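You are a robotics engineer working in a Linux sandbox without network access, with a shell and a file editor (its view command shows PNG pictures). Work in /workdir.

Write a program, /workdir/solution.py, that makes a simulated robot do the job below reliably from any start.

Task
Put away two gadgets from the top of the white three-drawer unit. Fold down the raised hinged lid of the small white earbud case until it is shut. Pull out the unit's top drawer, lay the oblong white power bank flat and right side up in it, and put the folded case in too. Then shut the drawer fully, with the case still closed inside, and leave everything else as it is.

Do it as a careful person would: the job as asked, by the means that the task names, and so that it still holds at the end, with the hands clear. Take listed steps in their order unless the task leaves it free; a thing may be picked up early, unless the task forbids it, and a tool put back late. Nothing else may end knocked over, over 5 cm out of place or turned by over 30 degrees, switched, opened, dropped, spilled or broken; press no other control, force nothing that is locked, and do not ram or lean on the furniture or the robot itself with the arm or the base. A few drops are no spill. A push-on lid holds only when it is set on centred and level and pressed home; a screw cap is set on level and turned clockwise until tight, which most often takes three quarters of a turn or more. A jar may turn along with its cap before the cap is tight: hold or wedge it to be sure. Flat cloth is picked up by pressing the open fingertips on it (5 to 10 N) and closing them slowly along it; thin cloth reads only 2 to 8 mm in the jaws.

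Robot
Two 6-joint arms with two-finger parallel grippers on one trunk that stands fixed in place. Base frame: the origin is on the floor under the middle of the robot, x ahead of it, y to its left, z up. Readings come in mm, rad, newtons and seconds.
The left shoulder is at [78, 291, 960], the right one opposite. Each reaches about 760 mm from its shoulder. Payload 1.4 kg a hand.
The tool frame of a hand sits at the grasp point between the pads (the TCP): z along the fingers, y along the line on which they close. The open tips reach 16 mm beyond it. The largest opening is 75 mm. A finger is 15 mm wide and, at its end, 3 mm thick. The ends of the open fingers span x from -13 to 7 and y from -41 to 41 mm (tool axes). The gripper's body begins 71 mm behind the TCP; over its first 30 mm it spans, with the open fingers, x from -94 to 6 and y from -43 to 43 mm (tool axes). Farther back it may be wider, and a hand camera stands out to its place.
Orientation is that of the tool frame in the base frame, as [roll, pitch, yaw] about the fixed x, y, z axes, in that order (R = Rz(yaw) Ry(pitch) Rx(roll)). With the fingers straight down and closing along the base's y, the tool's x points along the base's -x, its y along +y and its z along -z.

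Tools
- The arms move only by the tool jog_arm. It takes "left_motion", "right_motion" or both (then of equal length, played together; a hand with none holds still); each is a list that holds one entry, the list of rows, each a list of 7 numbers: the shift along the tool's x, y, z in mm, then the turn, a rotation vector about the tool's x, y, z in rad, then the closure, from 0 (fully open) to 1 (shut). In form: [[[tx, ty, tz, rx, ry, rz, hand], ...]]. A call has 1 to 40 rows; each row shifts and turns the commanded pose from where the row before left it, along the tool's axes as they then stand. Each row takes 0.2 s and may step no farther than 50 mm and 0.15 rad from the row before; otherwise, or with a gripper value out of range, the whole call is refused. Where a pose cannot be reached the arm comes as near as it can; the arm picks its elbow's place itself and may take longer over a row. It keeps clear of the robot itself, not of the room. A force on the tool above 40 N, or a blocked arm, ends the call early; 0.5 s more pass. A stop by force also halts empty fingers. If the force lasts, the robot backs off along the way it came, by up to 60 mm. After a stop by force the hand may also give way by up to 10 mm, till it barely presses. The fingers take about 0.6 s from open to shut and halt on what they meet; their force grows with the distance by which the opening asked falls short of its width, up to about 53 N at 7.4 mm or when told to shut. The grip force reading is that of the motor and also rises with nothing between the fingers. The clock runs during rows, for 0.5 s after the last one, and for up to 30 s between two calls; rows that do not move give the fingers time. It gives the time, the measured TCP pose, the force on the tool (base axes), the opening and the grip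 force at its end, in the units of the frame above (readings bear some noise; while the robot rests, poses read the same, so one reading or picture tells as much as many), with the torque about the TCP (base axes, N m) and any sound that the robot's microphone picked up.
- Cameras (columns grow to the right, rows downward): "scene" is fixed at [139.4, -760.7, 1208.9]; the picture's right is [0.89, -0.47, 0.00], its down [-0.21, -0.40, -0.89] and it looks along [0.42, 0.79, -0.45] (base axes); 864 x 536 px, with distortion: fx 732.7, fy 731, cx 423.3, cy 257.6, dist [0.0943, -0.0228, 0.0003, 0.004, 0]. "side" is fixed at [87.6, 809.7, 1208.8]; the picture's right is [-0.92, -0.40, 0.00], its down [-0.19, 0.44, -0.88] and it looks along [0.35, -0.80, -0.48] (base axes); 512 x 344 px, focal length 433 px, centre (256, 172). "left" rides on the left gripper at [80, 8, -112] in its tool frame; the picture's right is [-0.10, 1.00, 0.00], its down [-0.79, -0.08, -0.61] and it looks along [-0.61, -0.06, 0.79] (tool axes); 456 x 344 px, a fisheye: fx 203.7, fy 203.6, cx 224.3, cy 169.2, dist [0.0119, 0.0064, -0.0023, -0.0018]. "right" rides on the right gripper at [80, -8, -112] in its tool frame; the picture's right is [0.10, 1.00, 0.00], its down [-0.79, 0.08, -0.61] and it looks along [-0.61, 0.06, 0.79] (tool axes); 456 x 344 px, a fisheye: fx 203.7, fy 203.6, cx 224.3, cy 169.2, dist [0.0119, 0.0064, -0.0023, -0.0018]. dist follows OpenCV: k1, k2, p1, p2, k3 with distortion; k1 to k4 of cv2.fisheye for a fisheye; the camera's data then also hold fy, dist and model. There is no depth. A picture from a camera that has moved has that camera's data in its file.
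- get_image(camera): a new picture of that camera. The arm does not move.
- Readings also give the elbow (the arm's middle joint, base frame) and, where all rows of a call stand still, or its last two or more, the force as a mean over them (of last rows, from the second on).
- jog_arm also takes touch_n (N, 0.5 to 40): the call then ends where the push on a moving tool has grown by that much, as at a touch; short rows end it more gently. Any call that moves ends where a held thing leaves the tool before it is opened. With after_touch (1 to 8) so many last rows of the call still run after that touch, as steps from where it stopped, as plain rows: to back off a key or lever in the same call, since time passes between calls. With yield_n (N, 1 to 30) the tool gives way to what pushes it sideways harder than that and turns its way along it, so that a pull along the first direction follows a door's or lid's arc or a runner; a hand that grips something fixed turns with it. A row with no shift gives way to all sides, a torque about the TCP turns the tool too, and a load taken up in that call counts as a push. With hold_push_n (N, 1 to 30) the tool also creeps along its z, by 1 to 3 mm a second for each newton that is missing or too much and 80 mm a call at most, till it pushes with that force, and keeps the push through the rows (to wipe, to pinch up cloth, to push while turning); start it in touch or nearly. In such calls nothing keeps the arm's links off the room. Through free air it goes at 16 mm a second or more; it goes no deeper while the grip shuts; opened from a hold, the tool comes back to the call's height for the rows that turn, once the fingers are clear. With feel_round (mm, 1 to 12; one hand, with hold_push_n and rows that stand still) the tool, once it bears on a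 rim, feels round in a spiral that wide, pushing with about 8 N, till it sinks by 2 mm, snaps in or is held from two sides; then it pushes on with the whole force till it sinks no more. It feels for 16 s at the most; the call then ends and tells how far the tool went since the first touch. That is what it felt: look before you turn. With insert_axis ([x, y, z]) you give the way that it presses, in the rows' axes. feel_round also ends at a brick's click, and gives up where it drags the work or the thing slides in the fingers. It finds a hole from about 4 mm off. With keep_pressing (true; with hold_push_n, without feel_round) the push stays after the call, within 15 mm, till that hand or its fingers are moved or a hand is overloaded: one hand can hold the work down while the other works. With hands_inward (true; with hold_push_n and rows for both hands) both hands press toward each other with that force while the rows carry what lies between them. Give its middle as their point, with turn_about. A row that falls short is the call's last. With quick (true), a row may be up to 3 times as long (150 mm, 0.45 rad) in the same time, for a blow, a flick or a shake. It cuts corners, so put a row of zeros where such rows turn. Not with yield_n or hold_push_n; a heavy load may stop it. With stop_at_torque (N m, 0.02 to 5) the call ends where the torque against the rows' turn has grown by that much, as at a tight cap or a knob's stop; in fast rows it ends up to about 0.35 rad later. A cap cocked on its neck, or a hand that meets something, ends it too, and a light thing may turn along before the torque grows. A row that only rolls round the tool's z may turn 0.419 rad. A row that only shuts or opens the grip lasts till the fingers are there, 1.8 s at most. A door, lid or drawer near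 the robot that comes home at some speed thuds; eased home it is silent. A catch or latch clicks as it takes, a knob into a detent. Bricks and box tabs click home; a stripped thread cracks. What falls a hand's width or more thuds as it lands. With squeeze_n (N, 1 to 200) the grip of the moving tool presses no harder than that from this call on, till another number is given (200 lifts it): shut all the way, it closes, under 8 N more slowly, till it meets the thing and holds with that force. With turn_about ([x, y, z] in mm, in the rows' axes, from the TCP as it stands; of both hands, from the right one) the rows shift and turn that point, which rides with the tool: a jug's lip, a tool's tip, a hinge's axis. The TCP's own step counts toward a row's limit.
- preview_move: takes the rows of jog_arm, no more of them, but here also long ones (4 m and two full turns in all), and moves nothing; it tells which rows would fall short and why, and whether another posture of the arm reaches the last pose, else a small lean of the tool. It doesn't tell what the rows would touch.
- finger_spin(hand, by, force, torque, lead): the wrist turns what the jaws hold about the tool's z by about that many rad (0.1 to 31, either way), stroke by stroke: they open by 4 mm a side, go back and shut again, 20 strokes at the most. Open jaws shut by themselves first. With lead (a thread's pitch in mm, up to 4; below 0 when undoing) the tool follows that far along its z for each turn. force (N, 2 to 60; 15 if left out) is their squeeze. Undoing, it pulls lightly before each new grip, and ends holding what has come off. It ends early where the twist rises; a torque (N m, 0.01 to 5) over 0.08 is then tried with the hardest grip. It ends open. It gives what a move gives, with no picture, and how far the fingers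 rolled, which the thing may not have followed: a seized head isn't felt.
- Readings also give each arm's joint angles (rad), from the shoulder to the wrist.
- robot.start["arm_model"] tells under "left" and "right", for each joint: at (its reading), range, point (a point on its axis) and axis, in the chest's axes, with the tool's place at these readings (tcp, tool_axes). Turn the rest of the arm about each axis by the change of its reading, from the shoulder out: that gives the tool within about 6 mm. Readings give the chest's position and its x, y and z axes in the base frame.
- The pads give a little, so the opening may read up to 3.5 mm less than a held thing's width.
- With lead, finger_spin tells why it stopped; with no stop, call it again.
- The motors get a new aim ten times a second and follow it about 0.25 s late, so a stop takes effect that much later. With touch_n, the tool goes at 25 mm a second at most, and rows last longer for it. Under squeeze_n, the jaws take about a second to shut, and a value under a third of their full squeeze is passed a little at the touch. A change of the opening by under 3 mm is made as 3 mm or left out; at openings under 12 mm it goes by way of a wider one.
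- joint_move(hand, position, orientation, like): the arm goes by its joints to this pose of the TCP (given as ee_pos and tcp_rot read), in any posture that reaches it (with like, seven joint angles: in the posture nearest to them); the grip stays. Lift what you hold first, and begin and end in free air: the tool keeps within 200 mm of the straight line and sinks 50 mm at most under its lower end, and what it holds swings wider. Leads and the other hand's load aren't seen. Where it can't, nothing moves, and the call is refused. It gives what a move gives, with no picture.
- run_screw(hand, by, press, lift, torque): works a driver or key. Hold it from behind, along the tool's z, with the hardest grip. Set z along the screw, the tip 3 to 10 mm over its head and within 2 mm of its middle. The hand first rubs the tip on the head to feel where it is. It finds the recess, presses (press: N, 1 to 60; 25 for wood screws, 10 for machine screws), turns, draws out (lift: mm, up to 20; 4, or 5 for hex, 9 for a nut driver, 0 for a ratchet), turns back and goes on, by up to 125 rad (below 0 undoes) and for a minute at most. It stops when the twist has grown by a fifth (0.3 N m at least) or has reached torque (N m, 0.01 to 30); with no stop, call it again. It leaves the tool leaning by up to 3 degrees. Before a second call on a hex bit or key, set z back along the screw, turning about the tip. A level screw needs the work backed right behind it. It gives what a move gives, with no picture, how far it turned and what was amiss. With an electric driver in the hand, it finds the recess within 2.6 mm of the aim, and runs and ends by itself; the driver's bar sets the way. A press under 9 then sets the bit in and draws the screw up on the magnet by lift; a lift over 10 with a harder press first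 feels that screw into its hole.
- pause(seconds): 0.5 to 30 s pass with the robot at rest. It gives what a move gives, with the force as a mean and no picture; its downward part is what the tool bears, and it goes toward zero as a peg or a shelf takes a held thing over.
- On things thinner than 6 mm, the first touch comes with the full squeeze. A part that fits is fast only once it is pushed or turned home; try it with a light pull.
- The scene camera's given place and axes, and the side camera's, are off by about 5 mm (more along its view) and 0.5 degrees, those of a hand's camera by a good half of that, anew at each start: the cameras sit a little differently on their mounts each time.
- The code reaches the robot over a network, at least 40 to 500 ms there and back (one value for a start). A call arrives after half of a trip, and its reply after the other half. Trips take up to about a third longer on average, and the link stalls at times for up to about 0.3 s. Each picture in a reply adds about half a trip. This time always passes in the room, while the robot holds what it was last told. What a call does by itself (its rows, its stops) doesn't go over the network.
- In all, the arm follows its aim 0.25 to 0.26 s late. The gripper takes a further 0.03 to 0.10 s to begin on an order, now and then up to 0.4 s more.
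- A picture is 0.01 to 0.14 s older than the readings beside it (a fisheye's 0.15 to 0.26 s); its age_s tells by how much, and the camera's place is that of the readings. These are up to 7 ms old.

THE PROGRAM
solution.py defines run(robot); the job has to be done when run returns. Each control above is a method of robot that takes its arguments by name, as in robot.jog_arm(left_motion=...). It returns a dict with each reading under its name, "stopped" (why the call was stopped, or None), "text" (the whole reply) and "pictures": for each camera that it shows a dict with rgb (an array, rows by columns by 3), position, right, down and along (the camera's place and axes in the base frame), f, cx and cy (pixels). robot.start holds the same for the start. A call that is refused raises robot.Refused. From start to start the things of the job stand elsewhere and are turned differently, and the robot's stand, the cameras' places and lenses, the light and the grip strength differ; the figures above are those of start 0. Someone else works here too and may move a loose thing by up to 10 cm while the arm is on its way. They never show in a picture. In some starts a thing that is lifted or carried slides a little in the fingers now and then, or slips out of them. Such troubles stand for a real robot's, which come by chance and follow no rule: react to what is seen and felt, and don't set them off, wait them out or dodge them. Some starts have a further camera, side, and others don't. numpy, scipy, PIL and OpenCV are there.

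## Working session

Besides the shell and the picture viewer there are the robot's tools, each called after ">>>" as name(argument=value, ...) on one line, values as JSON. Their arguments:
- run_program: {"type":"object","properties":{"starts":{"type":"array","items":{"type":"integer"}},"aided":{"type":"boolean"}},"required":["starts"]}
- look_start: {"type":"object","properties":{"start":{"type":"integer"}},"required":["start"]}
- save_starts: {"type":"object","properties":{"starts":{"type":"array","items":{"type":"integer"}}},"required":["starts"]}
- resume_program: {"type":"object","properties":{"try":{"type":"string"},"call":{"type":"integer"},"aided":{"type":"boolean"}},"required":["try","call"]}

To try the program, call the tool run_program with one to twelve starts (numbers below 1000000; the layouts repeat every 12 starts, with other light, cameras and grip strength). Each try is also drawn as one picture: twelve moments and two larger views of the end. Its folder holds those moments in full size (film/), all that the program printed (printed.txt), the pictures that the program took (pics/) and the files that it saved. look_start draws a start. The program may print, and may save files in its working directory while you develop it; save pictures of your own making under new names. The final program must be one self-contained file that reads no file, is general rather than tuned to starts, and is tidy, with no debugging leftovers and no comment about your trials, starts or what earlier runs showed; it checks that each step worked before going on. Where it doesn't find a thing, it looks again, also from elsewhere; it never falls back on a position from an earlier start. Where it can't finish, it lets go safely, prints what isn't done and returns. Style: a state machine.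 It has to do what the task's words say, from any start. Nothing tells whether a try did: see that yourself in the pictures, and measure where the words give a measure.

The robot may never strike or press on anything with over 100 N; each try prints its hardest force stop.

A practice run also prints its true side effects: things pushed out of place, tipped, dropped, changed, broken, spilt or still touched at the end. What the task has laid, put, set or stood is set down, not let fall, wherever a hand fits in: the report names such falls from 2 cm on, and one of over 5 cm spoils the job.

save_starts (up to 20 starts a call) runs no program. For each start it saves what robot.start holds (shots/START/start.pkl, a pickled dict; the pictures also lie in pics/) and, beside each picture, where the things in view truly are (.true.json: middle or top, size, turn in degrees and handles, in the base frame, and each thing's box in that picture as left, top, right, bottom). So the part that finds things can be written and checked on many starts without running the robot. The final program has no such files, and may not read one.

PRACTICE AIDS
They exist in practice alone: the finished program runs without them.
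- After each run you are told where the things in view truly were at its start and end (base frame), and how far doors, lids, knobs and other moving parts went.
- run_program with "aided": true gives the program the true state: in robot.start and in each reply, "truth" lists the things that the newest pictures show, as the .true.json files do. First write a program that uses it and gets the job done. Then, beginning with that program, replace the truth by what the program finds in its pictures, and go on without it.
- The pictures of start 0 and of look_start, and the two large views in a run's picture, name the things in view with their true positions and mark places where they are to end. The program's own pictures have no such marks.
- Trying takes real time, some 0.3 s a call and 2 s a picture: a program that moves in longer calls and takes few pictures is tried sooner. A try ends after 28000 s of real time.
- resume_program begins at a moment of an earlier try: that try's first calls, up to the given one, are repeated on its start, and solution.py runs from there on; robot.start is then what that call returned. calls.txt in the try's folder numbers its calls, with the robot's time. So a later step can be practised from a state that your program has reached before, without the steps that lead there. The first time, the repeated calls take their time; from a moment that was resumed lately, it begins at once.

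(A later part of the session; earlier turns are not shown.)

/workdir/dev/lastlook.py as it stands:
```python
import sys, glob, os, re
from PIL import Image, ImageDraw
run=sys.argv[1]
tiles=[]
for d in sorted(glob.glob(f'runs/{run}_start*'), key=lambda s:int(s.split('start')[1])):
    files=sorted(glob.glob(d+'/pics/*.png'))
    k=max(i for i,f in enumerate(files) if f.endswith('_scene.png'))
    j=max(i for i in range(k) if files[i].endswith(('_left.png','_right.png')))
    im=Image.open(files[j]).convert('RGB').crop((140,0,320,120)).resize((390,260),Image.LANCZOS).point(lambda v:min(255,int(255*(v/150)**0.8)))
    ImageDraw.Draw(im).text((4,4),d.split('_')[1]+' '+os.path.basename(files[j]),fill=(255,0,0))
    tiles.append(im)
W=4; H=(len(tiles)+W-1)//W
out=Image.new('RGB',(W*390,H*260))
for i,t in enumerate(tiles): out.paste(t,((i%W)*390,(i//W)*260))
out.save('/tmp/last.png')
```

```bash
cd /workdir && for d in runs/050_*; do echo $d; grep -o "slide [-0-9.]* true [-0-9.]*" $d/log.txt | tr '\n' ';'; echo; done
```

```text
runs/050_start2
slide 11.6 true 12.0;slide 11.9 true 12.0;slide 12.2 true 12.0;slide 12.2 true 12.0;slide 12.2 true 12.0;slide 12.0 true 12.0;slide 12.0 true 12.0;slide 12.0 true 12.0;slide 12.0 true 12.0;slide 11.8 true 12.0;slide 11.9 true 12.0;slide 11.5 true 12.0;slide 11.8 true 12.0;slide 12.0 true 12.0;slide 203.9 true 202.8;slide 201.8 true 202.8;slide 202.0 true 202.8;slide 202.0 true 202.8;slide 202.1 true 202.8;slide 202.3 true 202.8;slide 201.0 true 202.8;slide 204.0 true 202.8;slide 203.6 true 202.8;slide 231.7 true 229.8;slide 229.8 true 229.8;slide 229.7 true 229.8;slide 229.7 true 229.8;slide 229.7 true 229.8;slide 228.6 true 229.8;slide 228.6 true 229.8;slide 228.6 true 229.8;slide 228.6 true 229.8;slide 228.6 true 229.9;slide 228.6 true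 229.9;slide 227.0 true 225.4;slide 227.0 true 225.4;slide 227.0 true 225.4;slide 227.0 true 225.4;slide 227.2 true 225.4;slide 221.3 true 225.4;slide 226.3 true 225.4;slide 226.4 true 225.4;slide 229.9 true 227.4;slide 227.9 true 227.4;slide 227.9 true 227.4;slide 227.9 true 227.4;slide 228.0 true 227.4;slide 228.4 true 227.4;slide 228.7 true 227.4;slide 0.8 true 0.3;slide -0.1 true 0.3;
runs/050_start3
slide 11.0 true 12.0;slide 11.2 true 12.0;slide 11.2 true 12.0;slide 11.2 true 12.0;slide 11.2 true 12.0;slide 12.2 true 12.0;slide 11.8 true 12.0;slide 11.9 true 12.0;slide 204.5 true 203.0;slide 202.9 true 203.0;slide 202.9 true 203.0;slide 202.7 true 203.0;slide 202.7 true 203.0;slide 202.6 true 203.0;slide 202.2 true 203.0;slide 204.7 true 203.0;slide 204.8 true 203.0;slide 230.8 true 229.8;slide 230.0 true 229.8;slide 230.0 true 229.8;slide 230.0 true 229.8;slide 230.0 true 229.8;slide 230.1 true 229.8;slide 230.1 true 229.8;slide 230.1 true 229.8;slide 230.1 true 229.6;slide 230.1 true 229.6;slide 228.7 true 226.4;slide 228.7 true 226.4;slide 228.7 true 226.4;slide 226.4 true 226.4;slide 226.4 true 226.4;slide 226.4 true 226.4;slide 226.4 true 226.4;slide 226.3 true 226.3;slide 226.2 true 226.3;slide 226.2 true 226.3;slide 226.2 true 226.3;slide 226.2 true 226.3;slide 226.2 true 226.4;slide 226.2 true 226.4;slide 226.4 true 226.3;slide 228.4 true 226.3;slide 228.5 true 226.3;slide 0.7 true -0.0;slide 0.4 true -0.0;
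runs/050_start7
slide 12.0 true 12.0;slide 12.3 true 12.0;slide 12.3 true 12.0;slide 12.3 true 12.0;slide 12.2 true 12.0;slide 12.2 true 12.0;slide 12.5 true 12.0;slide 11.8 true 12.0;slide 12.1 true 12.0;slide 213.6 true 211.0;slide 211.5 true 211.0;slide 211.4 true 211.0;slide 211.3 true 211.0;slide 211.2 true 211.0;slide 211.5 true 211.0;slide 210.6 true 211.0;slide 213.6 true 211.0;slide 213.4 true 211.0;slide 230.2 true 226.5;slide 227.9 true 226.5;slide 227.5 true 226.5;slide 227.5 true 226.5;slide 227.5 true 226.5;slide 227.5 true 226.4;slide 227.5 true 226.4;slide 226.9 true 226.4;slide 226.9 true 226.4;slide 226.9 true 226.4;slide 226.9 true 226.4;slide 227.2 true 226.4;slide 221.8 true 226.4;slide 221.8 true 226.4;slide 223.1 true 226.4;slide 222.8 true 226.4;slide 228.7 true 226.4;slide 229.0 true 226.4;slide 0.4 true -0.0;slide 0.5 true -0.0;
```

>>> run_program(starts=[74,75,76,77,78,79,80,81,82,83,84,85])

```text
start 74: the program ran to its end; ended at 668 s after 295 calls; force stops 0; side effects: none; picture: runs/051_start74/film.png
truly, at the start (base frame, mm): earbud case lid middle [619.0, -40.0, 741.0], turned to 100.0 degrees (shut 0.0, open 100.0); white unit top drawer middle [625.0, 31.0, 531.0], slid to 12.0 (shut 0.0, open 240.0); white power bank middle [600.0, 80.0, 707.0], turned -90.0 degrees; white unit top drawer top [688.0, 35.0, 464.0], turned -87.0 degrees; earbud case middle [590.0, -40.0, 709.0], turned -90.0 degrees; microphone cable middle [362.0, -268.0, 1264.0]; microphone arm lower link middle [671.0, -211.0, 990.0], turned to -0.0 degrees (shut -10.0, open 25.0); microphone arm swivel middle [665.0, -209.0, 788.0], turned to 0.0 degrees (shut -50.0, open 35.0)
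truly, at the end (base frame, mm): earbud case lid middle [656.0, 86.0, 485.0], turned to -0.0 degrees (shut 0.0, open 100.0); white unit top drawer middle [637.0, 32.0, 531.0], slid to -0.0 (shut 0.0, open 240.0); white power bank middle [649.0, -7.0, 471.0], turned -85.0 degrees; white unit top drawer top [700.0, 36.0, 464.0], turned -87.0 degrees; earbud case middle [656.0, 86.0, 473.0], turned -11.0 degrees; microphone cable middle [362.0, -268.0, 1264.0]; microphone arm lower link middle [671.0, -211.0, 990.0], turned to -0.0 degrees (shut -10.0, open 25.0); microphone arm swivel middle [665.0, -209.0, 788.0], turned to 0.0 degrees (shut -50.0, open 35.0); headphone plug middle [734.0, -426.0, 765.0], turned -88.0 degrees
truly, parts that move: earbud case lid turns from 0 (shut) to 100 (open) degrees: 100 at the start, -0 to 100 on the way, -0 at the end; white unit top drawer slides from 0 (shut) to 240 (open) mm: 12 at the start, -0 to 228.8 on the way, -0 at the end; microphone arm lower link turns from -10 (shut) to 25 (open) degrees: -0 at the start, -0 to -0 on the way, -0 at the end; microphone arm swivel turns from -50 (shut) to 35 (open) degrees: 0 at the start, 0 to 0 on the way, 0 at the end; audio interface monitor knob turns from 0 (shut) to 270 (open) degrees: 180 at the start, 180 to 180 on the way, 180 at the end; audio interface gain knob turns from 0 (shut) to 270 (open) degrees: 0 at the start, 0 to 0 on the way, 0 at the end; white unit middle drawer slides from 0 (shut) to 240 (open) mm: 0 at the start, 0 to 0 on the way, 0 at the end; white unit bottom drawer slides from 0 (shut) to 240 (open) mm: 0 at the start, 0 to 0 on the way, 0 at the end
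LAY: the left arm was stopped: stopped in row 11 (left hand): the held thing left the tool; the commanded pose is now the measured one

start 75: the program ran to its end; ended at 384 s after 155 calls; force stops 0; side effects: none; picture: runs/051_start75/film.png
truly, at the start (base frame, mm): earbud case lid middle [619.0, -40.0, 741.0], turned to 100.0 degrees (shut 0.0, open 100.0); white unit top drawer middle [625.0, 31.0, 531.0], slid to 12.0 (shut 0.0, open 240.0); white power bank middle [600.0, 80.0, 707.0], turned -90.0 degrees; white unit top drawer top [688.0, 35.0, 464.0], turned -87.0 degrees; earbud case middle [590.0, -40.0, 709.0], turned -90.0 degrees; microphone cable middle [362.0, -268.0, 1264.0]; microphone arm lower link middle [671.0, -211.0, 990.0], turned to -0.0 degrees (shut -10.0, open 25.0); microphone arm swivel middle [665.0, -209.0, 788.0], turned to 0.0 degrees (shut -50.0, open 35.0)
truly, at the end (base frame, mm): earbud case lid middle [664.0, 53.0, 485.0], turned to -0.0 degrees (shut 0.0, open 100.0); white unit top drawer middle [637.0, 32.0, 531.0], slid to -0.0 (shut 0.0, open 240.0); white power bank middle [649.0, -61.0, 471.0], turned -71.0 degrees; white unit top drawer top [700.0, 36.0, 464.0], turned -87.0 degrees; earbud case middle [664.0, 53.0, 473.0], turned -10.0 degrees; microphone cable middle [362.0, -268.0, 1264.0]; microphone arm lower link middle [671.0, -211.0, 990.0], turned to -0.0 degrees (shut -10.0, open 25.0); microphone arm swivel middle [665.0, -209.0, 788.0], turned to 0.0 degrees (shut -50.0, open 35.0); headphone plug middle [734.0, -426.0, 765.0], turned -88.0 degrees
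truly, parts that move: earbud case lid turns from 0 (shut) to 100 (open) degrees: 100 at the start, -0 to 100 on the way, -0 at the end; white unit top drawer slides from 0 (shut) to 240 (open) mm: 12 at the start, -0 to 205.1 on the way, -0 at the end; microphone arm lower link turns from -10 (shut) to 25 (open) degrees: -0 at the start, -0 to -0 on the way, -0 at the end; microphone arm swivel turns from -50 (shut) to 35 (open) degrees: 0 at the start, 0 to 0 on the way, 0 at the end; audio interface monitor knob turns from 0 (shut) to 270 (open) degrees: 180 at the start, 180 to 180 on the way, 180 at the end; audio interface gain knob turns from 0 (shut) to 270 (open) degrees: 0 at the start, 0 to 0 on the way, 0 at the end; white unit middle drawer slides from 0 (shut) to 240 (open) mm: 0 at the start, 0 to 0 on the way, 0 at the end; white unit bottom drawer slides from 0 (shut) to 240 (open) mm: 0 at the start, 0 to 0 on the way, 0 at the end

start 76: the program ran to its end; ended at 359 s after 180 calls; force stops 0; side effects: none; picture: runs/051_start76/film.png
truly, at the start (base frame, mm): earbud case lid middle [619.0, -40.0, 741.0], turned to 100.0 degrees (shut 0.0, open 100.0); white unit top drawer middle [625.0, 31.0, 531.0], slid to 12.0 (shut 0.0, open 240.0); white power bank middle [600.0, 80.0, 707.0], turned -90.0 degrees; white unit top drawer top [688.0, 35.0, 464.0], turned -87.0 degrees; earbud case middle [590.0, -40.0, 709.0], turned -90.0 degrees; microphone arm lower link middle [671.0, -211.0, 990.0], turned to -0.0 degrees (shut -10.0, open 25.0); microphone arm swivel middle [665.0, -209.0, 788.0], turned to 0.0 degrees (shut -50.0, open 35.0)
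truly, at the end (base frame, mm): earbud case lid middle [676.0, 71.0, 485.0], turned to -0.0 degrees (shut 0.0, open 100.0); white unit top drawer middle [637.0, 32.0, 531.0], slid to -0.0 (shut 0.0, open 240.0); white power bank middle [656.0, -63.0, 471.0], turned -72.0 degrees; white unit top drawer top [700.0, 36.0, 464.0], turned -87.0 degrees; microphone arm lower link middle [671.0, -211.0, 990.0], turned to -0.0 degrees (shut -10.0, open 25.0); microphone arm swivel middle [665.0, -209.0, 788.0], turned to 0.0 degrees (shut -50.0, open 35.0); headphone plug middle [734.0, -426.0, 765.0], turned -88.0 degrees
truly, parts that move: earbud case lid turns from 0 (shut) to 100 (open) degrees: 100 at the start, -0 to 100 on the way, -0 at the end; white unit top drawer slides from 0 (shut) to 240 (open) mm: 12 at the start, -0 to 216.4 on the way, -0 at the end; microphone arm lower link turns from -10 (shut) to 25 (open) degrees: -0 at the start, -0 to -0 on the way, -0 at the end; microphone arm swivel turns from -50 (shut) to 35 (open) degrees: 0 at the start, 0 to 0 on the way, 0 at the end; audio interface dim key slides from 0 (shut) to 2 (open) mm: -0 at the start, -0 to -0 on the way, -0 at the end; audio interface low cut key slides from 0 (shut) to 2 (open) mm: -0 at the start, -0 to -0 on the way, -0 at the end; audio interface mute key slides from 0 (shut) to 2 (open) mm: -0 at the start, -0 to -0 on the way, -0 at the end; audio interface phantom key slides from 0 (shut) to 2 (open) mm: -0 at the start, -0 to -0 on the way, -0 at the end

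start 77: the program ran to its end; ended at 407 s after 202 calls; force stops 0; side effects: none; picture: runs/051_start77/film.png
truly, at the start (base frame, mm): earbud case lid middle [569.0, -40.0, 741.0], turned to 100.0 degrees (shut 0.0, open 100.0); white unit top drawer middle [575.0, 31.0, 531.0], slid to 12.0 (shut 0.0, open 240.0); white power bank middle [550.0, 80.0, 707.0], turned -90.0 degrees; earbud case middle [540.0, -40.0, 709.0], turned -90.0 degrees; microphone arm swivel middle [615.0, -209.0, 788.0], turned to 0.0 degrees (shut -50.0, open 35.0); microphone arm lower link middle [624.0, -210.0, 990.0], turned to 0.9 degrees (shut -10.0, open 25.0); white gaming headset middle [685.0, -99.0, 783.0], turned -90.0 degrees; microphone cable to the interface middle [722.0, -243.0, 758.0]; audio interface dim key middle [722.0, -307.0, 788.0], slid to -0.0 (shut 0.0, open 2.0); audio interface mute key middle [723.0, -340.0, 788.0], slid to -0.0 (shut 0.0, open 2.0); audio interface low cut key middle [755.0, -306.0, 796.0], slid to -0.0 (shut 0.0, open 2.0); audio interface mono key middle [756.0, -339.0, 796.0], slid to -0.0 (shut 0.0, open 2.0)
truly, at the end (base frame, mm): earbud case lid middle [610.0, 60.0, 485.0], turned to -0.0 degrees (shut 0.0, open 100.0); white unit top drawer middle [587.0, 32.0, 531.0], slid to -0.0 (shut 0.0, open 240.0); white power bank middle [596.0, -65.0, 471.0], turned -87.0 degrees; white unit top drawer top [650.0, 36.0, 464.0], turned -87.0 degrees; earbud case middle [610.0, 60.0, 473.0], turned -12.0 degrees; microphone arm swivel middle [615.0, -209.0, 788.0], turned to 0.0 degrees (shut -50.0, open 35.0); microphone arm lower link middle [624.0, -210.0, 990.0], turned to 0.9 degrees (shut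 -10.0, open 25.0); headphone plug middle [684.0, -426.0, 765.0], turned -88.0 degrees; audio interface mute key middle [723.0, -340.0, 788.0], slid to -0.0 (shut 0.0, open 2.0); audio interface dim key middle [722.0, -307.0, 788.0], slid to -0.0 (shut 0.0, open 2.0); audio interface monitor knob middle [734.0, -406.0, 797.0], turned to 180.0 degrees (shut 0.0, open 270.0); microphone cable to the interface middle [722.0, -243.0, 758.0]; audio interface mono key middle [756.0, -339.0, 796.0], slid to -0.0 (shut 0.0, open 2.0); audio interface low cut key middle [755.0, -306.0, 796.0], slid to -0.0 (shut 0.0, open 2.0)
truly, parts that move: earbud case lid turns from 0 (shut) to 100 (open) degrees: 100 at the start, -0 to 100 on the way, -0 at the end; white unit top drawer slides from 0 (shut) to 240 (open) mm: 12 at the start, -0 to 224.8 on the way, -0 at the end; microphone arm swivel turns from -50 (shut) to 35 (open) degrees: 0 at the start, 0 to 0 on the way, 0 at the end; microphone arm lower link turns from -10 (shut) to 25 (open) degrees: 0.9 at the start, 0.9 to 0.9 on the way, 0.9 at the end; audio interface dim key slides from 0 (shut) to 2 (open) mm: -0 at the start, -0 to -0 on the way, -0 at the end; audio interface mute key slides from 0 (shut) to 2 (open) mm: -0 at the start, -0 to -0 on the way, -0 at the end; audio interface low cut key slides from 0 (shut) to 2 (open) mm: -0 at the start, -0 to -0 on the way, -0 at the end; audio interface mono key slides from 0 (shut) to 2 (open) mm: -0 at the start, -0 to -0 on the way, -0 at the end

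start 78: the program ran to its end; ended at 751 s after 294 calls; force stops 0; side effects: power bank tipped; power bank was dropped, not set down; picture: runs/051_start78/film.png
truly, at the start (base frame, mm): earbud case lid middle [619.0, -40.0, 741.0], turned to 100.0 degrees (shut 0.0, open 100.0); white unit top drawer middle [625.0, 31.0, 531.0], slid to 12.0 (shut 0.0, open 240.0); white power bank middle [600.0, 80.0, 707.0], turned -90.0 degrees; white unit top drawer top [688.0, 35.0, 464.0], turned -87.0 degrees; earbud case middle [590.0, -40.0, 709.0], turned -90.0 degrees; microphone arm lower link middle [671.0, -211.0, 990.0], turned to -0.0 degrees (shut -10.0, open 25.0); microphone arm swivel middle [665.0, -209.0, 788.0], turned to 0.0 degrees (shut -50.0, open 35.0)
truly, at the end (base frame, mm): earbud case lid middle [659.0, 50.0, 485.0], turned to -0.0 degrees (shut 0.0, open 100.0); white unit top drawer middle [637.0, 32.0, 531.0], slid to -0.0 (shut 0.0, open 240.0); white power bank middle [574.0, -47.0, 471.0], turned 93.0 degrees; white unit top drawer top [700.0, 36.0, 464.0], turned -87.0 degrees; earbud case middle [659.0, 50.0, 473.0], turned -11.0 degrees; microphone arm lower link middle [671.0, -211.0, 990.0], turned to -0.0 degrees (shut -10.0, open 25.0); microphone arm swivel middle [665.0, -209.0, 788.0], turned to 0.0 degrees (shut -50.0, open 35.0); headphone plug middle [734.0, -426.0, 765.0], turned -88.0 degrees
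truly, parts that move: earbud case lid turns from 0 (shut) to 100 (open) degrees: 100 at the start, -0 to 100 on the way, -0 at the end; white unit top drawer slides from 0 (shut) to 240 (open) mm: 12 at the start, -0 to 230.8 on the way, -0 at the end; microphone arm lower link turns from -10 (shut) to 25 (open) degrees: -0 at the start, -0 to -0 on the way, -0 at the end; microphone arm swivel turns from -50 (shut) to 35 (open) degrees: 0 at the start, 0 to 0 on the way, 0 at the end; audio interface dim key slides from 0 (shut) to 2 (open) mm: -0 at the start, -0 to -0 on the way, -0 at the end; audio interface low cut key slides from 0 (shut) to 2 (open) mm: -0 at the start, -0 to -0 on the way, -0 at the end; audio interface mute key slides from 0 (shut) to 2 (open) mm: -0 at the start, -0 to -0 on the way, -0 at the end; audio interface phantom key slides from 0 (shut) to 2 (open) mm: -0 at the start, -0 to -0 on the way, -0 at the end
LAY: the left arm was stopped: stopped in row 8 (left hand): the held thing left the tool; the commanded pose is now the measured one
PICK: the power bank is not where it was
Not done: laying the power bank down. It has fallen into the drawer where no hand fits in.

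start 79: the program ran to its end; ended at 306 s after 156 calls; force stops 0; side effects: none; picture: runs/051_start79/film.png
truly, at the start (base frame, mm): earbud case lid middle [619.0, -40.0, 741.0], turned to 100.0 degrees (shut 0.0, open 100.0); white unit top drawer middle [625.0, 31.0, 531.0], slid to 12.0 (shut 0.0, open 240.0); white power bank middle [600.0, 80.0, 707.0], turned -90.0 degrees; white unit top drawer top [688.0, 35.0, 464.0], turned -87.0 degrees; earbud case middle [590.0, -40.0, 709.0], turned -90.0 degrees; microphone arm lower link middle [671.0, -211.0, 990.0], turned to -0.0 degrees (shut -10.0, open 25.0); microphone arm swivel middle [665.0, -209.0, 788.0], turned to 0.0 degrees (shut -50.0, open 35.0)
truly, at the end (base frame, mm): earbud case lid middle [661.0, 74.0, 485.0], turned to -0.0 degrees (shut 0.0, open 100.0); white unit top drawer middle [637.0, 32.0, 531.0], slid to -0.0 (shut 0.0, open 240.0); white power bank middle [649.0, -61.0, 471.0], turned -73.0 degrees; white unit top drawer top [700.0, 36.0, 464.0], turned -87.0 degrees; earbud case middle [661.0, 74.0, 473.0], turned -12.0 degrees; microphone arm swivel middle [665.0, -209.0, 788.0], turned to 0.0 degrees (shut -50.0, open 35.0); microphone arm lower link middle [671.0, -211.0, 990.0], turned to -0.0 degrees (shut -10.0, open 25.0); headphone plug middle [734.0, -426.0, 765.0], turned -88.0 degrees
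truly, parts that move: earbud case lid turns from 0 (shut) to 100 (open) degrees: 100 at the start, -0 to 100 on the way, -0 at the end; white unit top drawer slides from 0 (shut) to 240 (open) mm: 12 at the start, -0 to 203.5 on the way, -0 at the end; microphone arm lower link turns from -10 (shut) to 25 (open) degrees: -0 at the start, -0 to -0 on the way, -0 at the end; microphone arm swivel turns from -50 (shut) to 35 (open) degrees: 0 at the start, 0 to 0 on the way, 0 at the end; audio interface dim key slides from 0 (shut) to 2 (open) mm: -0 at the start, -0 to -0 on the way, -0 at the end; audio interface low cut key slides from 0 (shut) to 2 (open) mm: -0 at the start, -0 to -0 on the way, -0 at the end; audio interface mute key slides from 0 (shut) to 2 (open) mm: -0 at the start, -0 to -0 on the way, -0 at the end; audio interface phantom key slides from 0 (shut) to 2 (open) mm: -0 at the start, -0 to -0 on the way, -0 at the end

start 80: the program ran to its end; ended at 306 s after 158 calls; force stops 0; side effects: none; picture: runs/051_start80/film.png
truly, at the start (base frame, mm): earbud case lid middle [619.0, -40.0, 741.0], turned to 100.0 degrees (shut 0.0, open 100.0); white unit top drawer middle [625.0, 31.0, 531.0], slid to 12.0 (shut 0.0, open 240.0); white power bank middle [600.0, 80.0, 707.0], turned -90.0 degrees; white unit top drawer top [688.0, 35.0, 464.0], turned -87.0 degrees; earbud case middle [590.0, -40.0, 709.0], turned -90.0 degrees; microphone cable middle [362.0, -268.0, 1264.0]; microphone arm lower link middle [671.0, -211.0, 990.0], turned to -0.0 degrees (shut -10.0, open 25.0); microphone arm swivel middle [665.0, -209.0, 788.0], turned to 0.0 degrees (shut -50.0, open 35.0)
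truly, at the end (base frame, mm): earbud case lid middle [661.0, 73.0, 485.0], turned to -0.0 degrees (shut 0.0, open 100.0); white unit top drawer middle [637.0, 32.0, 531.0], slid to -0.0 (shut 0.0, open 240.0); white power bank middle [663.0, -64.0, 471.0], turned -73.0 degrees; white unit top drawer top [700.0, 36.0, 464.0], turned -87.0 degrees; microphone cable middle [362.0, -268.0, 1264.0]; microphone arm swivel middle [665.0, -209.0, 788.0], turned to 0.0 degrees (shut -50.0, open 35.0); microphone arm lower link middle [671.0, -211.0, 990.0], turned to -0.0 degrees (shut -10.0, open 25.0); headphone plug middle [734.0, -426.0, 765.0], turned -88.0 degrees
truly, parts that move: earbud case lid turns from 0 (shut) to 100 (open) degrees: 100 at the start, -0 to 100 on the way, -0 at the end; white unit top drawer slides from 0 (shut) to 240 (open) mm: 12 at the start, -0 to 204.5 on the way, -0 at the end; microphone arm lower link turns from -10 (shut) to 25 (open) degrees: -0 at the start, -0 to -0 on the way, -0 at the end; microphone arm swivel turns from -50 (shut) to 35 (open) degrees: 0 at the start, 0 to 0 on the way, 0 at the end; audio interface dim key slides from 0 (shut) to 2 (open) mm: -0 at the start, -0 to -0 on the way, -0 at the end; audio interface low cut key slides from 0 (shut) to 2 (open) mm: -0 at the start, -0 to -0 on the way, -0 at the end; audio interface mute key slides from 0 (shut) to 2 (open) mm: -0 at the start, -0 to -0 on the way, -0 at the end; audio interface phantom key slides from 0 (shut) to 2 (open) mm: -0 at the start, -0 to -0 on the way, -0 at the end

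start 81: the program ran to its end; ended at 336 s after 159 calls; force stops 0; side effects: none; picture: runs/051_start81/film.png
truly, at the start (base frame, mm): earbud case lid middle [619.0, -40.0, 741.0], turned to 100.0 degrees (shut 0.0, open 100.0); white unit top drawer middle [625.0, 31.0, 531.0], slid to 12.0 (shut 0.0, open 240.0); white power bank middle [600.0, 80.0, 707.0], turned -90.0 degrees; white unit top drawer top [688.0, 35.0, 464.0], turned -87.0 degrees; earbud case middle [590.0, -40.0, 709.0], turned -90.0 degrees; microphone arm lower link middle [671.0, -211.0, 990.0], turned to -0.0 degrees (shut -10.0, open 25.0); microphone arm swivel middle [665.0, -209.0, 788.0], turned to 0.0 degrees (shut -50.0, open 35.0)
truly, at the end (base frame, mm): earbud case lid middle [658.0, 57.0, 485.0], turned to -0.0 degrees (shut 0.0, open 100.0); white unit top drawer middle [637.0, 32.0, 531.0], slid to -0.0 (shut 0.0, open 240.0); white unit top drawer top [700.0, 36.0, 464.0], turned -87.0 degrees; earbud case middle [658.0, 57.0, 473.0], turned -11.0 degrees; microphone arm swivel middle [665.0, -209.0, 788.0], turned to 0.0 degrees (shut -50.0, open 35.0); microphone arm lower link middle [671.0, -211.0, 990.0], turned to -0.0 degrees (shut -10.0, open 25.0); headphone plug middle [734.0, -426.0, 765.0], turned -88.0 degrees
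truly, parts that move: earbud case lid turns from 0 (shut) to 100 (open) degrees: 100 at the start, -0 to 100 on the way, -0 at the end; white unit top drawer slides from 0 (shut) to 240 (open) mm: 12 at the start, -0 to 203.8 on the way, -0 at the end; microphone arm lower link turns from -10 (shut) to 25 (open) degrees: -0 at the start, -0 to -0 on the way, -0 at the end; microphone arm swivel turns from -50 (shut) to 35 (open) degrees: 0 at the start, 0 to 0 on the way, 0 at the end; audio interface dim key slides from 0 (shut) to 2 (open) mm: -0 at the start, -0 to -0 on the way, -0 at the end; audio interface low cut key slides from 0 (shut) to 2 (open) mm: -0 at the start, -0 to -0 on the way, -0 at the end; audio interface mute key slides from 0 (shut) to 2 (open) mm: -0 at the start, -0 to -0 on the way, -0 at the end; audio interface phantom key slides from 0 (shut) to 2 (open) mm: -0 at the start, -0 to -0 on the way, -0 at the end

start 82: the program ran to its end; ended at 439 s after 193 calls; force stops 0; side effects: none; picture: runs/051_start82/film.png
truly, at the start (base frame, mm): earbud case lid middle [619.0, -40.0, 741.0], turned to 100.0 degrees (shut 0.0, open 100.0); white unit top drawer middle [625.0, 31.0, 531.0], slid to 12.0 (shut 0.0, open 240.0); white power bank middle [600.0, 80.0, 707.0], turned -90.0 degrees; white unit top drawer top [688.0, 35.0, 464.0], turned -87.0 degrees; earbud case middle [590.0, -40.0, 709.0], turned -90.0 degrees; microphone arm lower link middle [671.0, -211.0, 990.0], turned to -0.0 degrees (shut -10.0, open 25.0); microphone arm swivel middle [665.0, -209.0, 788.0], turned to 0.0 degrees (shut -50.0, open 35.0); microphone cable middle [362.0, -268.0, 1264.0]; white gaming headset middle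 [735.0, -99.0, 783.0], turned -90.0 degrees
truly, at the end (base frame, mm): earbud case lid middle [667.0, 52.0, 485.0], turned to -0.0 degrees (shut 0.0, open 100.0); white unit top drawer middle [637.0, 32.0, 531.0], slid to -0.0 (shut 0.0, open 240.0); white power bank middle [665.0, -62.0, 471.0], turned -72.0 degrees; white unit top drawer top [700.0, 36.0, 464.0], turned -87.0 degrees; earbud case middle [667.0, 52.0, 473.0], turned -11.0 degrees; microphone cable middle [362.0, -268.0, 1264.0]; microphone arm lower link middle [671.0, -211.0, 990.0], turned to -0.0 degrees (shut -10.0, open 25.0); microphone arm swivel middle [665.0, -209.0, 788.0], turned to 0.0 degrees (shut -50.0, open 35.0); headphone plug middle [734.0, -426.0, 765.0], turned -88.0 degrees
truly, parts that move: earbud case lid turns from 0 (shut) to 100 (open) degrees: 100 at the start, -0 to 100 on the way, -0 at the end; white unit top drawer slides from 0 (shut) to 240 (open) mm: 12 at the start, -0 to 210.3 on the way, -0 at the end; microphone arm lower link turns from -10 (shut) to 25 (open) degrees: -0 at the start, -0 to -0 on the way, -0 at the end; microphone arm swivel turns from -50 (shut) to 35 (open) degrees: 0 at the start, 0 to 0 on the way, 0 at the end; audio interface dim key slides from 0 (shut) to 2 (open) mm: -0 at the start, -0 to -0 on the way, -0 at the end; audio interface low cut key slides from 0 (shut) to 2 (open) mm: -0 at the start, -0 to -0 on the way, -0 at the end; audio interface mute key slides from 0 (shut) to 2 (open) mm: -0 at the start, -0 to -0 on the way, -0 at the end; audio interface phantom key slides from 0 (shut) to 2 (open) mm: -0 at the start, -0 to -0 on the way, -0 at the end
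SHUT_DRAWER: the fingers have no hold of the drawer
SHUT_DRAWER: the fingers have no hold of the drawer

start 83: the program ran to its end; ended at 316 s after 156 calls; force stops 0; side effects: none; picture: runs/051_start83/film.png
truly, at the start (base frame, mm): earbud case lid middle [619.0, -40.0, 741.0], turned to 100.0 degrees (shut 0.0, open 100.0); white unit top drawer middle [625.0, 31.0, 531.0], slid to 12.0 (shut 0.0, open 240.0); white power bank middle [600.0, 80.0, 707.0], turned -90.0 degrees; white unit top drawer top [688.0, 35.0, 464.0], turned -87.0 degrees; earbud case middle [590.0, -40.0, 709.0], turned -90.0 degrees; microphone arm lower link middle [671.0, -211.0, 990.0], turned to -0.0 degrees (shut -10.0, open 25.0); microphone arm swivel middle [665.0, -209.0, 788.0], turned to 0.0 degrees (shut -50.0, open 35.0)
truly, at the end (base frame, mm): earbud case lid middle [659.0, 59.0, 485.0], turned to -0.0 degrees (shut 0.0, open 100.0); white unit top drawer middle [637.0, 32.0, 531.0], slid to -0.0 (shut 0.0, open 240.0); white power bank middle [664.0, -65.0, 471.0], turned -73.0 degrees; white unit top drawer top [700.0, 36.0, 464.0], turned -87.0 degrees; earbud case middle [659.0, 59.0, 473.0], turned -11.0 degrees; microphone arm swivel middle [665.0, -209.0, 788.0], turned to 0.0 degrees (shut -50.0, open 35.0); microphone arm lower link middle [671.0, -211.0, 990.0], turned to -0.0 degrees (shut -10.0, open 25.0); headphone plug middle [734.0, -426.0, 765.0], turned -88.0 degrees
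truly, parts that move: earbud case lid turns from 0 (shut) to 100 (open) degrees: 100 at the start, -0 to 100 on the way, -0 at the end; white unit top drawer slides from 0 (shut) to 240 (open) mm: 12 at the start, 0 to 206.6 on the way, -0 at the end; microphone arm lower link turns from -10 (shut) to 25 (open) degrees: -0 at the start, -0 to -0 on the way, -0 at the end; microphone arm swivel turns from -50 (shut) to 35 (open) degrees: 0 at the start, 0 to 0 on the way, 0 at the end; audio interface dim key slides from 0 (shut) to 2 (open) mm: -0 at the start, -0 to -0 on the way, -0 at the end; audio interface low cut key slides from 0 (shut) to 2 (open) mm: -0 at the start, -0 to -0 on the way, -0 at the end; audio interface mute key slides from 0 (shut) to 2 (open) mm: -0 at the start, -0 to -0 on the way, -0 at the end; audio interface phantom key slides from 0 (shut) to 2 (open) mm: -0 at the start, -0 to -0 on the way, -0 at the end

start 84: the program ran to its end; ended at 341 s after 159 calls; force stops 0; side effects: none; picture: runs/051_start84/film.png
truly, at the start (base frame, mm): earbud case lid middle [619.0, -40.0, 741.0], turned to 100.0 degrees (shut 0.0, open 100.0); white unit top drawer middle [625.0, 31.0, 531.0], slid to 12.0 (shut 0.0, open 240.0); white power bank middle [600.0, 80.0, 707.0], turned -90.0 degrees; earbud case middle [590.0, -40.0, 709.0], turned -90.0 degrees; microphone arm lower link middle [671.0, -211.0, 990.0], turned to -0.0 degrees (shut -10.0, open 25.0); microphone arm swivel middle [665.0, -209.0, 788.0], turned to 0.0 degrees (shut -50.0, open 35.0); white gaming headset middle [735.0, -99.0, 783.0], turned -90.0 degrees
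truly, at the end (base frame, mm): earbud case lid middle [655.0, 78.0, 485.0], turned to -0.0 degrees (shut 0.0, open 100.0); white unit top drawer middle [637.0, 32.0, 531.0], slid to -0.0 (shut 0.0, open 240.0); white power bank middle [649.0, -60.0, 471.0], turned -73.0 degrees; white unit top drawer top [700.0, 36.0, 464.0], turned -87.0 degrees; earbud case middle [655.0, 78.0, 473.0], turned -11.0 degrees; microphone arm swivel middle [665.0, -209.0, 788.0], turned to 0.0 degrees (shut -50.0, open 35.0); microphone arm lower link middle [671.0, -211.0, 990.0], turned to -0.0 degrees (shut -10.0, open 25.0); headphone plug middle [734.0, -426.0, 765.0], turned -88.0 degrees
truly, parts that move: earbud case lid turns from 0 (shut) to 100 (open) degrees: 100 at the start, -0 to 100 on the way, -0 at the end; white unit top drawer slides from 0 (shut) to 240 (open) mm: 12 at the start, -0 to 204.9 on the way, -0 at the end; microphone arm lower link turns from -10 (shut) to 25 (open) degrees: -0 at the start, -0 to -0 on the way, -0 at the end; microphone arm swivel turns from -50 (shut) to 35 (open) degrees: 0 at the start, 0 to 0 on the way, 0 at the end; audio interface dim key slides from 0 (shut) to 2 (open) mm: -0 at the start, -0 to -0 on the way, -0 at the end; audio interface low cut key slides from 0 (shut) to 2 (open) mm: -0 at the start, -0 to -0 on the way, -0 at the end; audio interface mute key slides from 0 (shut) to 2 (open) mm: -0 at the start, -0 to -0 on the way, -0 at the end; audio interface phantom key slides from 0 (shut) to 2 (open) mm: -0 at the start, -0 to -0 on the way, -0 at the end

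start 85: the program ran to its end; ended at 294 s after 149 calls; force stops 0; side effects: none; picture: runs/051_start85/film.png
truly, at the start (base frame, mm): earbud case lid middle [619.0, 10.0, 741.0], turned to 100.0 degrees (shut 0.0, open 100.0); white unit top drawer middle [625.0, 81.0, 531.0], slid to 12.0 (shut 0.0, open 240.0); white power bank middle [600.0, 130.0, 707.0], turned -90.0 degrees; white unit top drawer top [688.0, 85.0, 464.0], turned -87.0 degrees; earbud case middle [590.0, 10.0, 709.0], turned -90.0 degrees; microphone arm lower link middle [671.0, -161.0, 990.0], turned to -0.0 degrees (shut -10.0, open 25.0)
truly, at the end (base frame, mm): earbud case lid middle [651.0, 83.0, 485.0], turned to -0.0 degrees (shut 0.0, open 100.0); white unit top drawer middle [637.0, 82.0, 531.0], slid to 0.4 (shut 0.0, open 240.0); white power bank middle [665.0, -32.0, 471.0], turned -73.0 degrees; white unit top drawer top [700.0, 86.0, 464.0], turned -87.0 degrees; earbud case middle [651.0, 83.0, 473.0], turned -162.0 degrees; microphone arm lower link middle [671.0, -161.0, 990.0], turned to -0.0 degrees (shut -10.0, open 25.0); microphone arm swivel middle [665.0, -159.0, 788.0], turned to 0.0 degrees (shut -50.0, open 35.0); headphone plug middle [734.0, -376.0, 765.0], turned -88.0 degrees
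truly, parts that move: earbud case lid turns from 0 (shut) to 100 (open) degrees: 100 at the start, -0 to 100 on the way, -0 at the end; white unit top drawer slides from 0 (shut) to 240 (open) mm: 12 at the start, -0 to 213.9 on the way, 0.4 at the end; microphone arm lower link turns from -10 (shut) to 25 (open) degrees: -0 at the start, -0 to -0 on the way, -0 at the end; microphone arm swivel turns from -50 (shut) to 35 (open) degrees: 0 at the start, 0 to 0 on the way, 0 at the end; audio interface dim key slides from 0 (shut) to 2 (open) mm: -0 at the start, -0 to -0 on the way, -0 at the end; audio interface low cut key slides from 0 (shut) to 2 (open) mm: -0 at the start, -0 to -0 on the way, -0 at the end; audio interface mute key slides from 0 (shut) to 2 (open) mm: -0 at the start, -0 to -0 on the way, -0 at the end; audio interface phantom key slides from 0 (shut) to 2 (open) mm: -0 at the start, -0 to -0 on the way, -0 at the end
```

```bash
cd /workdir && python3 dev/lastlook.py 051; cat runs/051_start78/printed.txt; ls runs/051_start78 runs/051_start78/pics | head -120; grep -n "left the tool" runs/051_start78/calls.txt runs/051_start74/calls.txt
```

```text
LAY: the left arm was stopped: stopped in row 8 (left hand): the held thing left the tool; the commanded pose is now the measured one
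PICK: the power bank is not where it was
Not done: laying the power bank down. It has fallen into the drawer where no hand fits in.
runs/051_start78:
calls.txt
film
film.png
pics
printed.txt
solution.py

runs/051_start78/pics:
000_left.json
000_left.png
000_right.json
000_right.png
000_scene.json
000_scene.png
000_side.json
000_side.png
006_right.json
006_right.png
007_scene.json
007_scene.png
008_side.json
008_side.png
012_right.json
012_right.png
017_right.json
017_right.png
029_right.json
029_right.png
030_scene.json
030_scene.png
031_side.json
031_side.png
040_left.json
040_left.png
045_left.json
045_left.png
050_left.json
050_left.png
066_left.json
066_left.png
071_left.json
071_left.png
072_scene.json
072_scene.png
073_side.json
073_side.png
077_left.json
077_left.png
082_left.json
082_left.png
088_left.json
088_left.png
098_left.json
098_left.png
099_scene.json
099_scene.png
100_side.json
100_side.png
103_left.json
103_left.png
104_scene.json
104_scene.png
105_side.json
105_side.png
109_left.json
109_left.png
110_scene.json
110_scene.png
111_side.json
111_side.png
115_left.json
115_left.png
116_scene.json
116_scene.png
117_side.json
117_side.png
124_right.json
124_right.png
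125_scene.json
125_scene.png
126_side.json
126_side.png
129_right.json
129_right.png
130_scene.json
130_scene.png
131_side.json
131_side.png
138_left.json
138_left.png
142_left.json
142_left.png
149_left.json
149_left.png
150_scene.json
150_scene.png
151_side.json
151_side.png
154_left.json
154_left.png
155_scene.json
155_scene.png
156_side.json
156_side.png
159_left.json
159_left.png
160_scene.json
160_scene.png
161_side.json
161_side.png
164_left.json
164_left.png
165_scene.json
165_scene.png
166_side.json
166_side.png
173_right.json
173_right.png
174_scene.json
```

View /workdir/runs/051_start78/film.png

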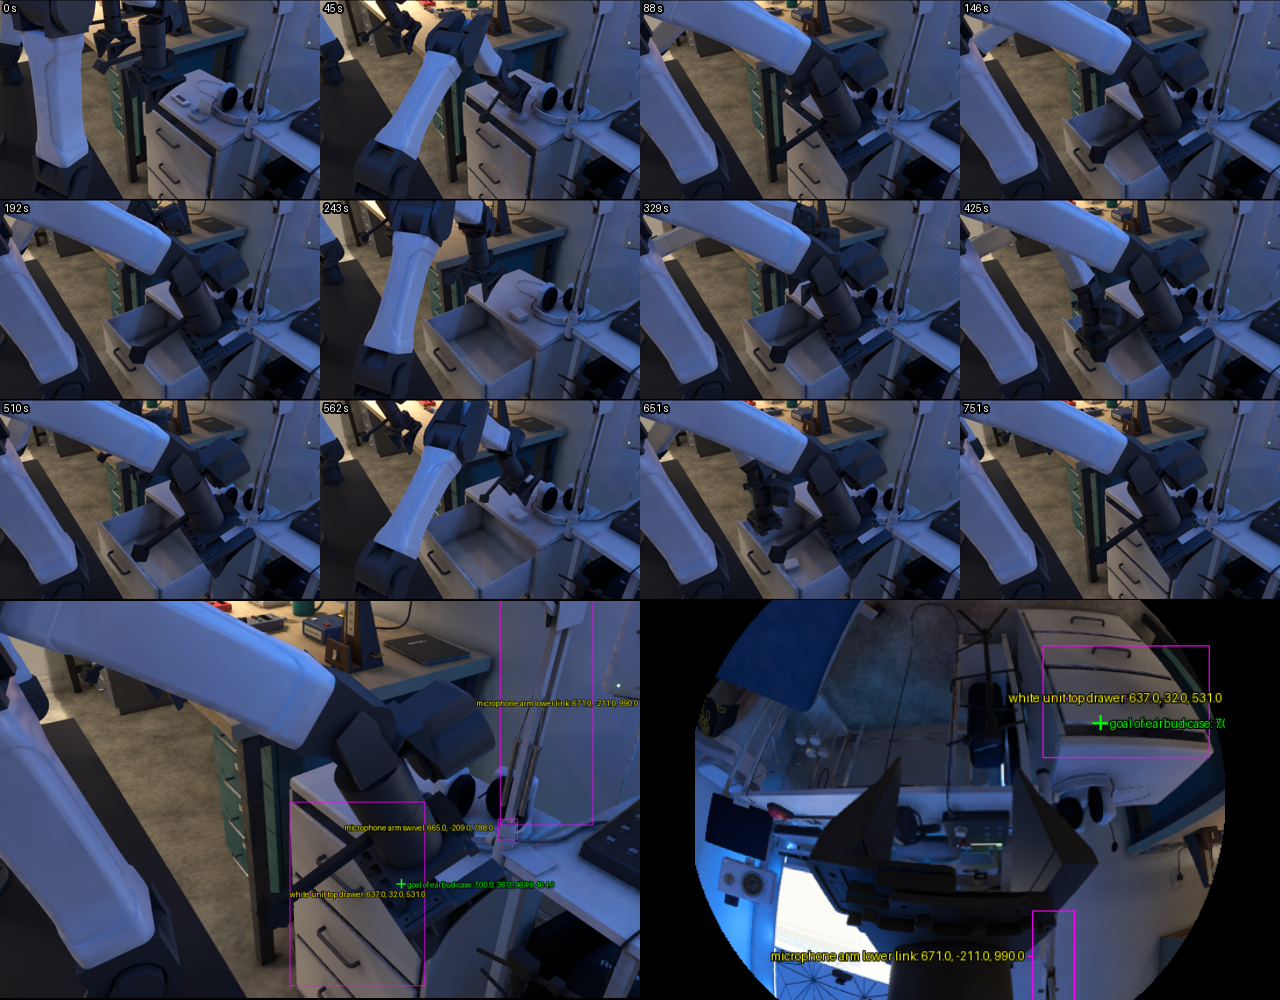

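View /tmp/last.png

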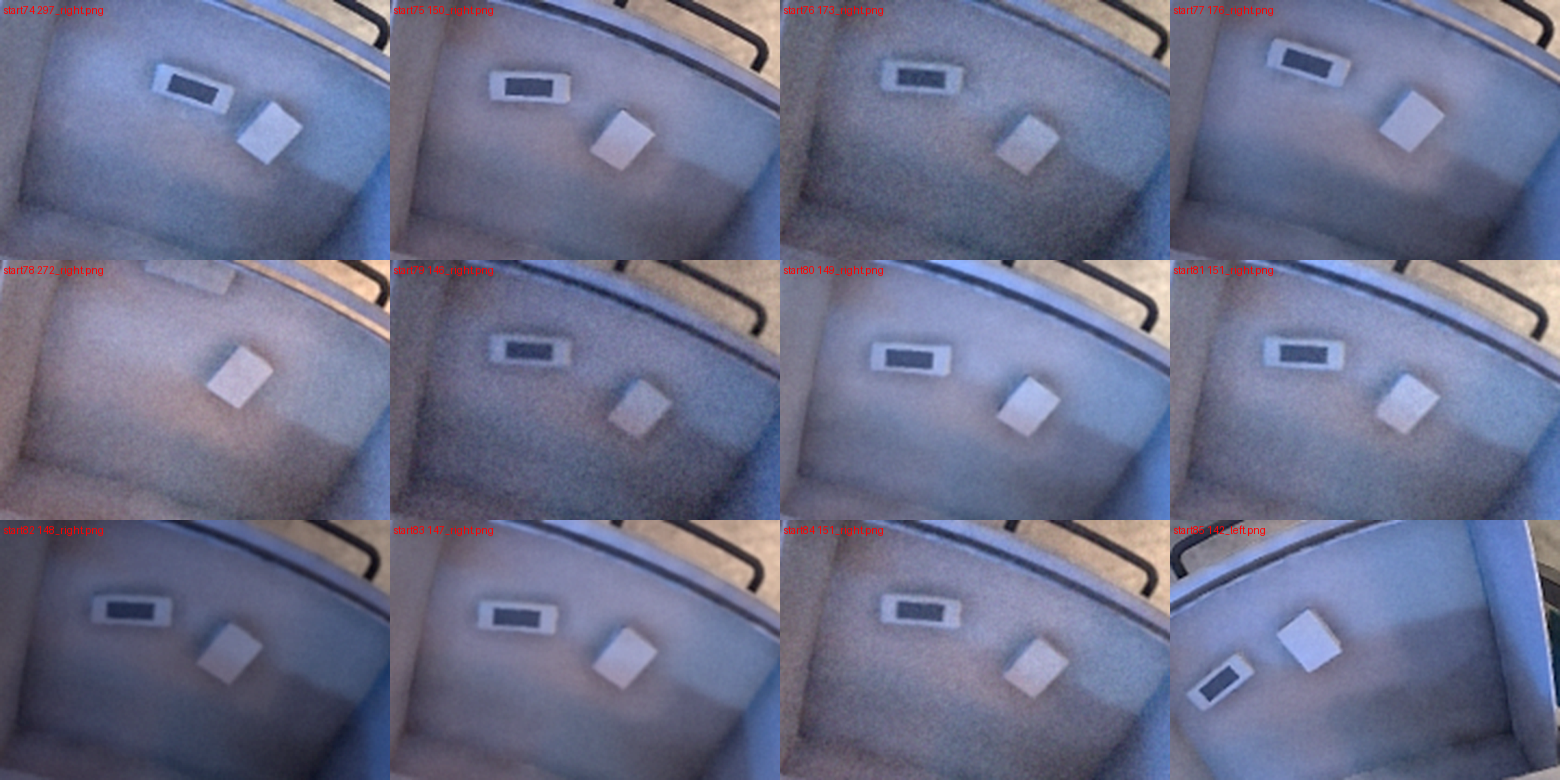

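```bash
cd /workdir && sed -n 76,300p runs/051_start78/calls.txt | cut -c1-150
```

```text
76 180.7 s pause
77 181.2 s get_image
78 182.0 s get_image
79 182.7 s get_image
80 189.2 s jog_arm
81 190.6 s pause
82 191.0 s get_image
83 191.8 s get_image
84 192.5 s get_image
85 201.2 s jog_arm
86 202.6 s pause
87 203.0 s get_image
88 203.8 s get_image
89 204.5 s get_image
90 215.1 s jog_arm
91 216.6 s pause
92 217.0 s get_image
93 217.8 s get_image
94 218.4 s get_image
95 228.5 s jog_arm
96 232.3 s jog_arm
97 236.0 s jog_arm
98 240.2 s jog_arm
99 241.7 s pause
100 242.2 s get_image
101 243.0 s get_image
102 243.7 s get_image
103 252.3 s jog_arm
104 253.8 s pause
105 254.2 s get_image
106 255.1 s get_image
107 255.7 s get_image
108 273.4 s jog_arm
109 277.2 s jog_arm
110 281.0 s jog_arm
111 285.6 s jog_arm
112 287.0 s pause
113 287.5 s get_image
114 291.2 s jog_arm
115 292.6 s pause
116 293.1 s get_image
117 294.9 s jog_arm
118 296.2 s jog_arm
119 300.1 s jog_arm
120 301.4 s jog_arm
121 304.4 s jog_arm
122 305.9 s pause
123 306.3 s get_image
124 307.3 s get_image
125 308.0 s get_image
126 314.3 s jog_arm
127 315.8 s pause
128 316.2 s get_image
129 317.0 s get_image
130 317.7 s get_image
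131 326.2 s jog_arm
132 327.7 s pause
133 328.2 s get_image
134 329.0 s get_image
135 329.7 s get_image
136 340.3 s jog_arm
137 341.8 s pause
138 342.4 s get_image
139 343.2 s get_image
140 343.9 s get_image
141 353.8 s jog_arm
142 357.6 s jog_arm
143 361.4 s jog_arm
144 365.6 s jog_arm
145 367.1 s pause
146 367.6 s get_image
147 368.3 s get_image
148 369.0 s get_image
149 377.8 s jog_arm
150 379.2 s pause
151 379.6 s get_image
152 380.4 s get_image
153 381.1 s get_image
154 398.6 s jog_arm
155 402.3 s jog_arm
156 406.1 s jog_arm
157 410.2 s jog_arm
158 412.4 s jog_arm
159 413.8 s pause
160 414.3 s get_image
161 417.6 s jog_arm
162 420.0 s jog_arm
163 421.4 s pause
164 421.8 s get_image
165 424.9 s jog_arm
166 427.2 s jog_arm
167 429.4 s jog_arm
168 431.2 s jog_arm
169 432.9 s jog_arm
170 434.7 s jog_arm
171 436.1 s jog_arm
172 437.6 s jog_arm
173 440.5 s jog_arm
174 442.5 s jog_arm
175 444.0 s pause
176 444.5 s get_image
177 447.3 s jog_arm
178 451.5 s jog_arm
179 453.0 s pause
180 453.4 s get_image
181 454.1 s get_image
182 454.8 s get_image
183 461.0 s jog_arm
184 462.5 s pause
185 463.0 s get_image
186 463.8 s get_image
187 464.5 s get_image
188 473.0 s jog_arm
189 474.4 s pause
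190 474.9 s get_image
191 475.6 s get_image
192 476.4 s get_image
193 510.1 s jog_arm
194 511.6 s pause
195 512.0 s get_image
196 512.8 s get_image
197 513.4 s get_image
198 519.3 s jog_arm
199 520.8 s pause
200 521.2 s get_image
201 522.0 s get_image
202 522.6 s get_image
203 530.5 s jog_arm
204 532.0 s pause
205 532.5 s get_image
206 533.3 s get_image
207 533.9 s get_image
208 548.1 s jog_arm
209 551.9 s jog_arm
210 555.6 s jog_arm
211 560.4 s jog_arm
212 561.9 s pause
213 562.3 s get_image
214 564.2 s jog_arm
215 566.8 s jog_arm
216 568.3 s pause
217 568.7 s get_image
218 571.9 s jog_arm
219 574.1 s jog_arm
220 576.6 s jog_arm
221 578.1 s pause
222 578.5 s get_image
223 585.0 s jog_arm
224 586.5 s pause
225 587.0 s get_image
226 592.0 s jog_arm
227 593.5 s pause
228 593.9 s get_image
229 596.6 s jog_arm
230 598.4 s jog_arm
231 600.2 s jog_arm
232 601.5 s jog_arm
233 603.1 s jog_arm
234 605.2 s jog_arm
235 609.6 s jog_arm
236 611.0 s jog_arm
237 615.1 s jog_arm
238 616.6 s pause
239 617.0 s get_image
240 617.9 s get_image
241 618.6 s get_image
242 630.5 s jog_arm
243 634.2 s jog_arm
244 638.0 s jog_arm
245 641.9 s jog_arm
246 644.1 s jog_arm
247 645.5 s pause
248 646.0 s get_image
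249 650.8 s jog_arm
250 653.2 s jog_arm
251 654.6 s pause
252 655.1 s get_image
253 658.1 s jog_arm
254 660.3 s jog_arm
255 664.3 s jog_arm
256 665.6 s jog_arm
257 667.1 s jog_arm
258 669.9 s jog_arm
259 671.7 s jog_arm
260 673.1 s pause
261 673.6 s get_image
262 676.4 s jog_arm
263 681.1 s jog_arm
264 682.5 s pause
265 683.0 s get_image
266 688.3 s jog_arm
267 691.0 s jog_arm
268 692.5 s pause
269 693.0 s get_image
270 698.4 s jog_arm
271 700.8 s jog_arm
272 702.2 s pause
273 702.6 s get_image
274 705.6 s jog_arm
275 707.9 s jog_arm
276 712.5 s jog_arm
277 714.4 s jog_arm
278 716.2 s jog_arm
279 717.9 s jog_arm
280 719.6 s jog_arm
281 721.4 s jog_arm
282 723.2 s jog_arm
283 724.7 s jog_arm
284 726.2 s jog_arm
285 729.0 s jog_arm
286 730.5 s jog_arm
287 732.0 s pause
288 732.5 s get_image
289 736.2 s jog_arm
290 741.2 s jog_arm
291 742.6 s pause
292 743.1 s get_image
293 747.2 s jog_arm
294 750.9 s jog_arm
```

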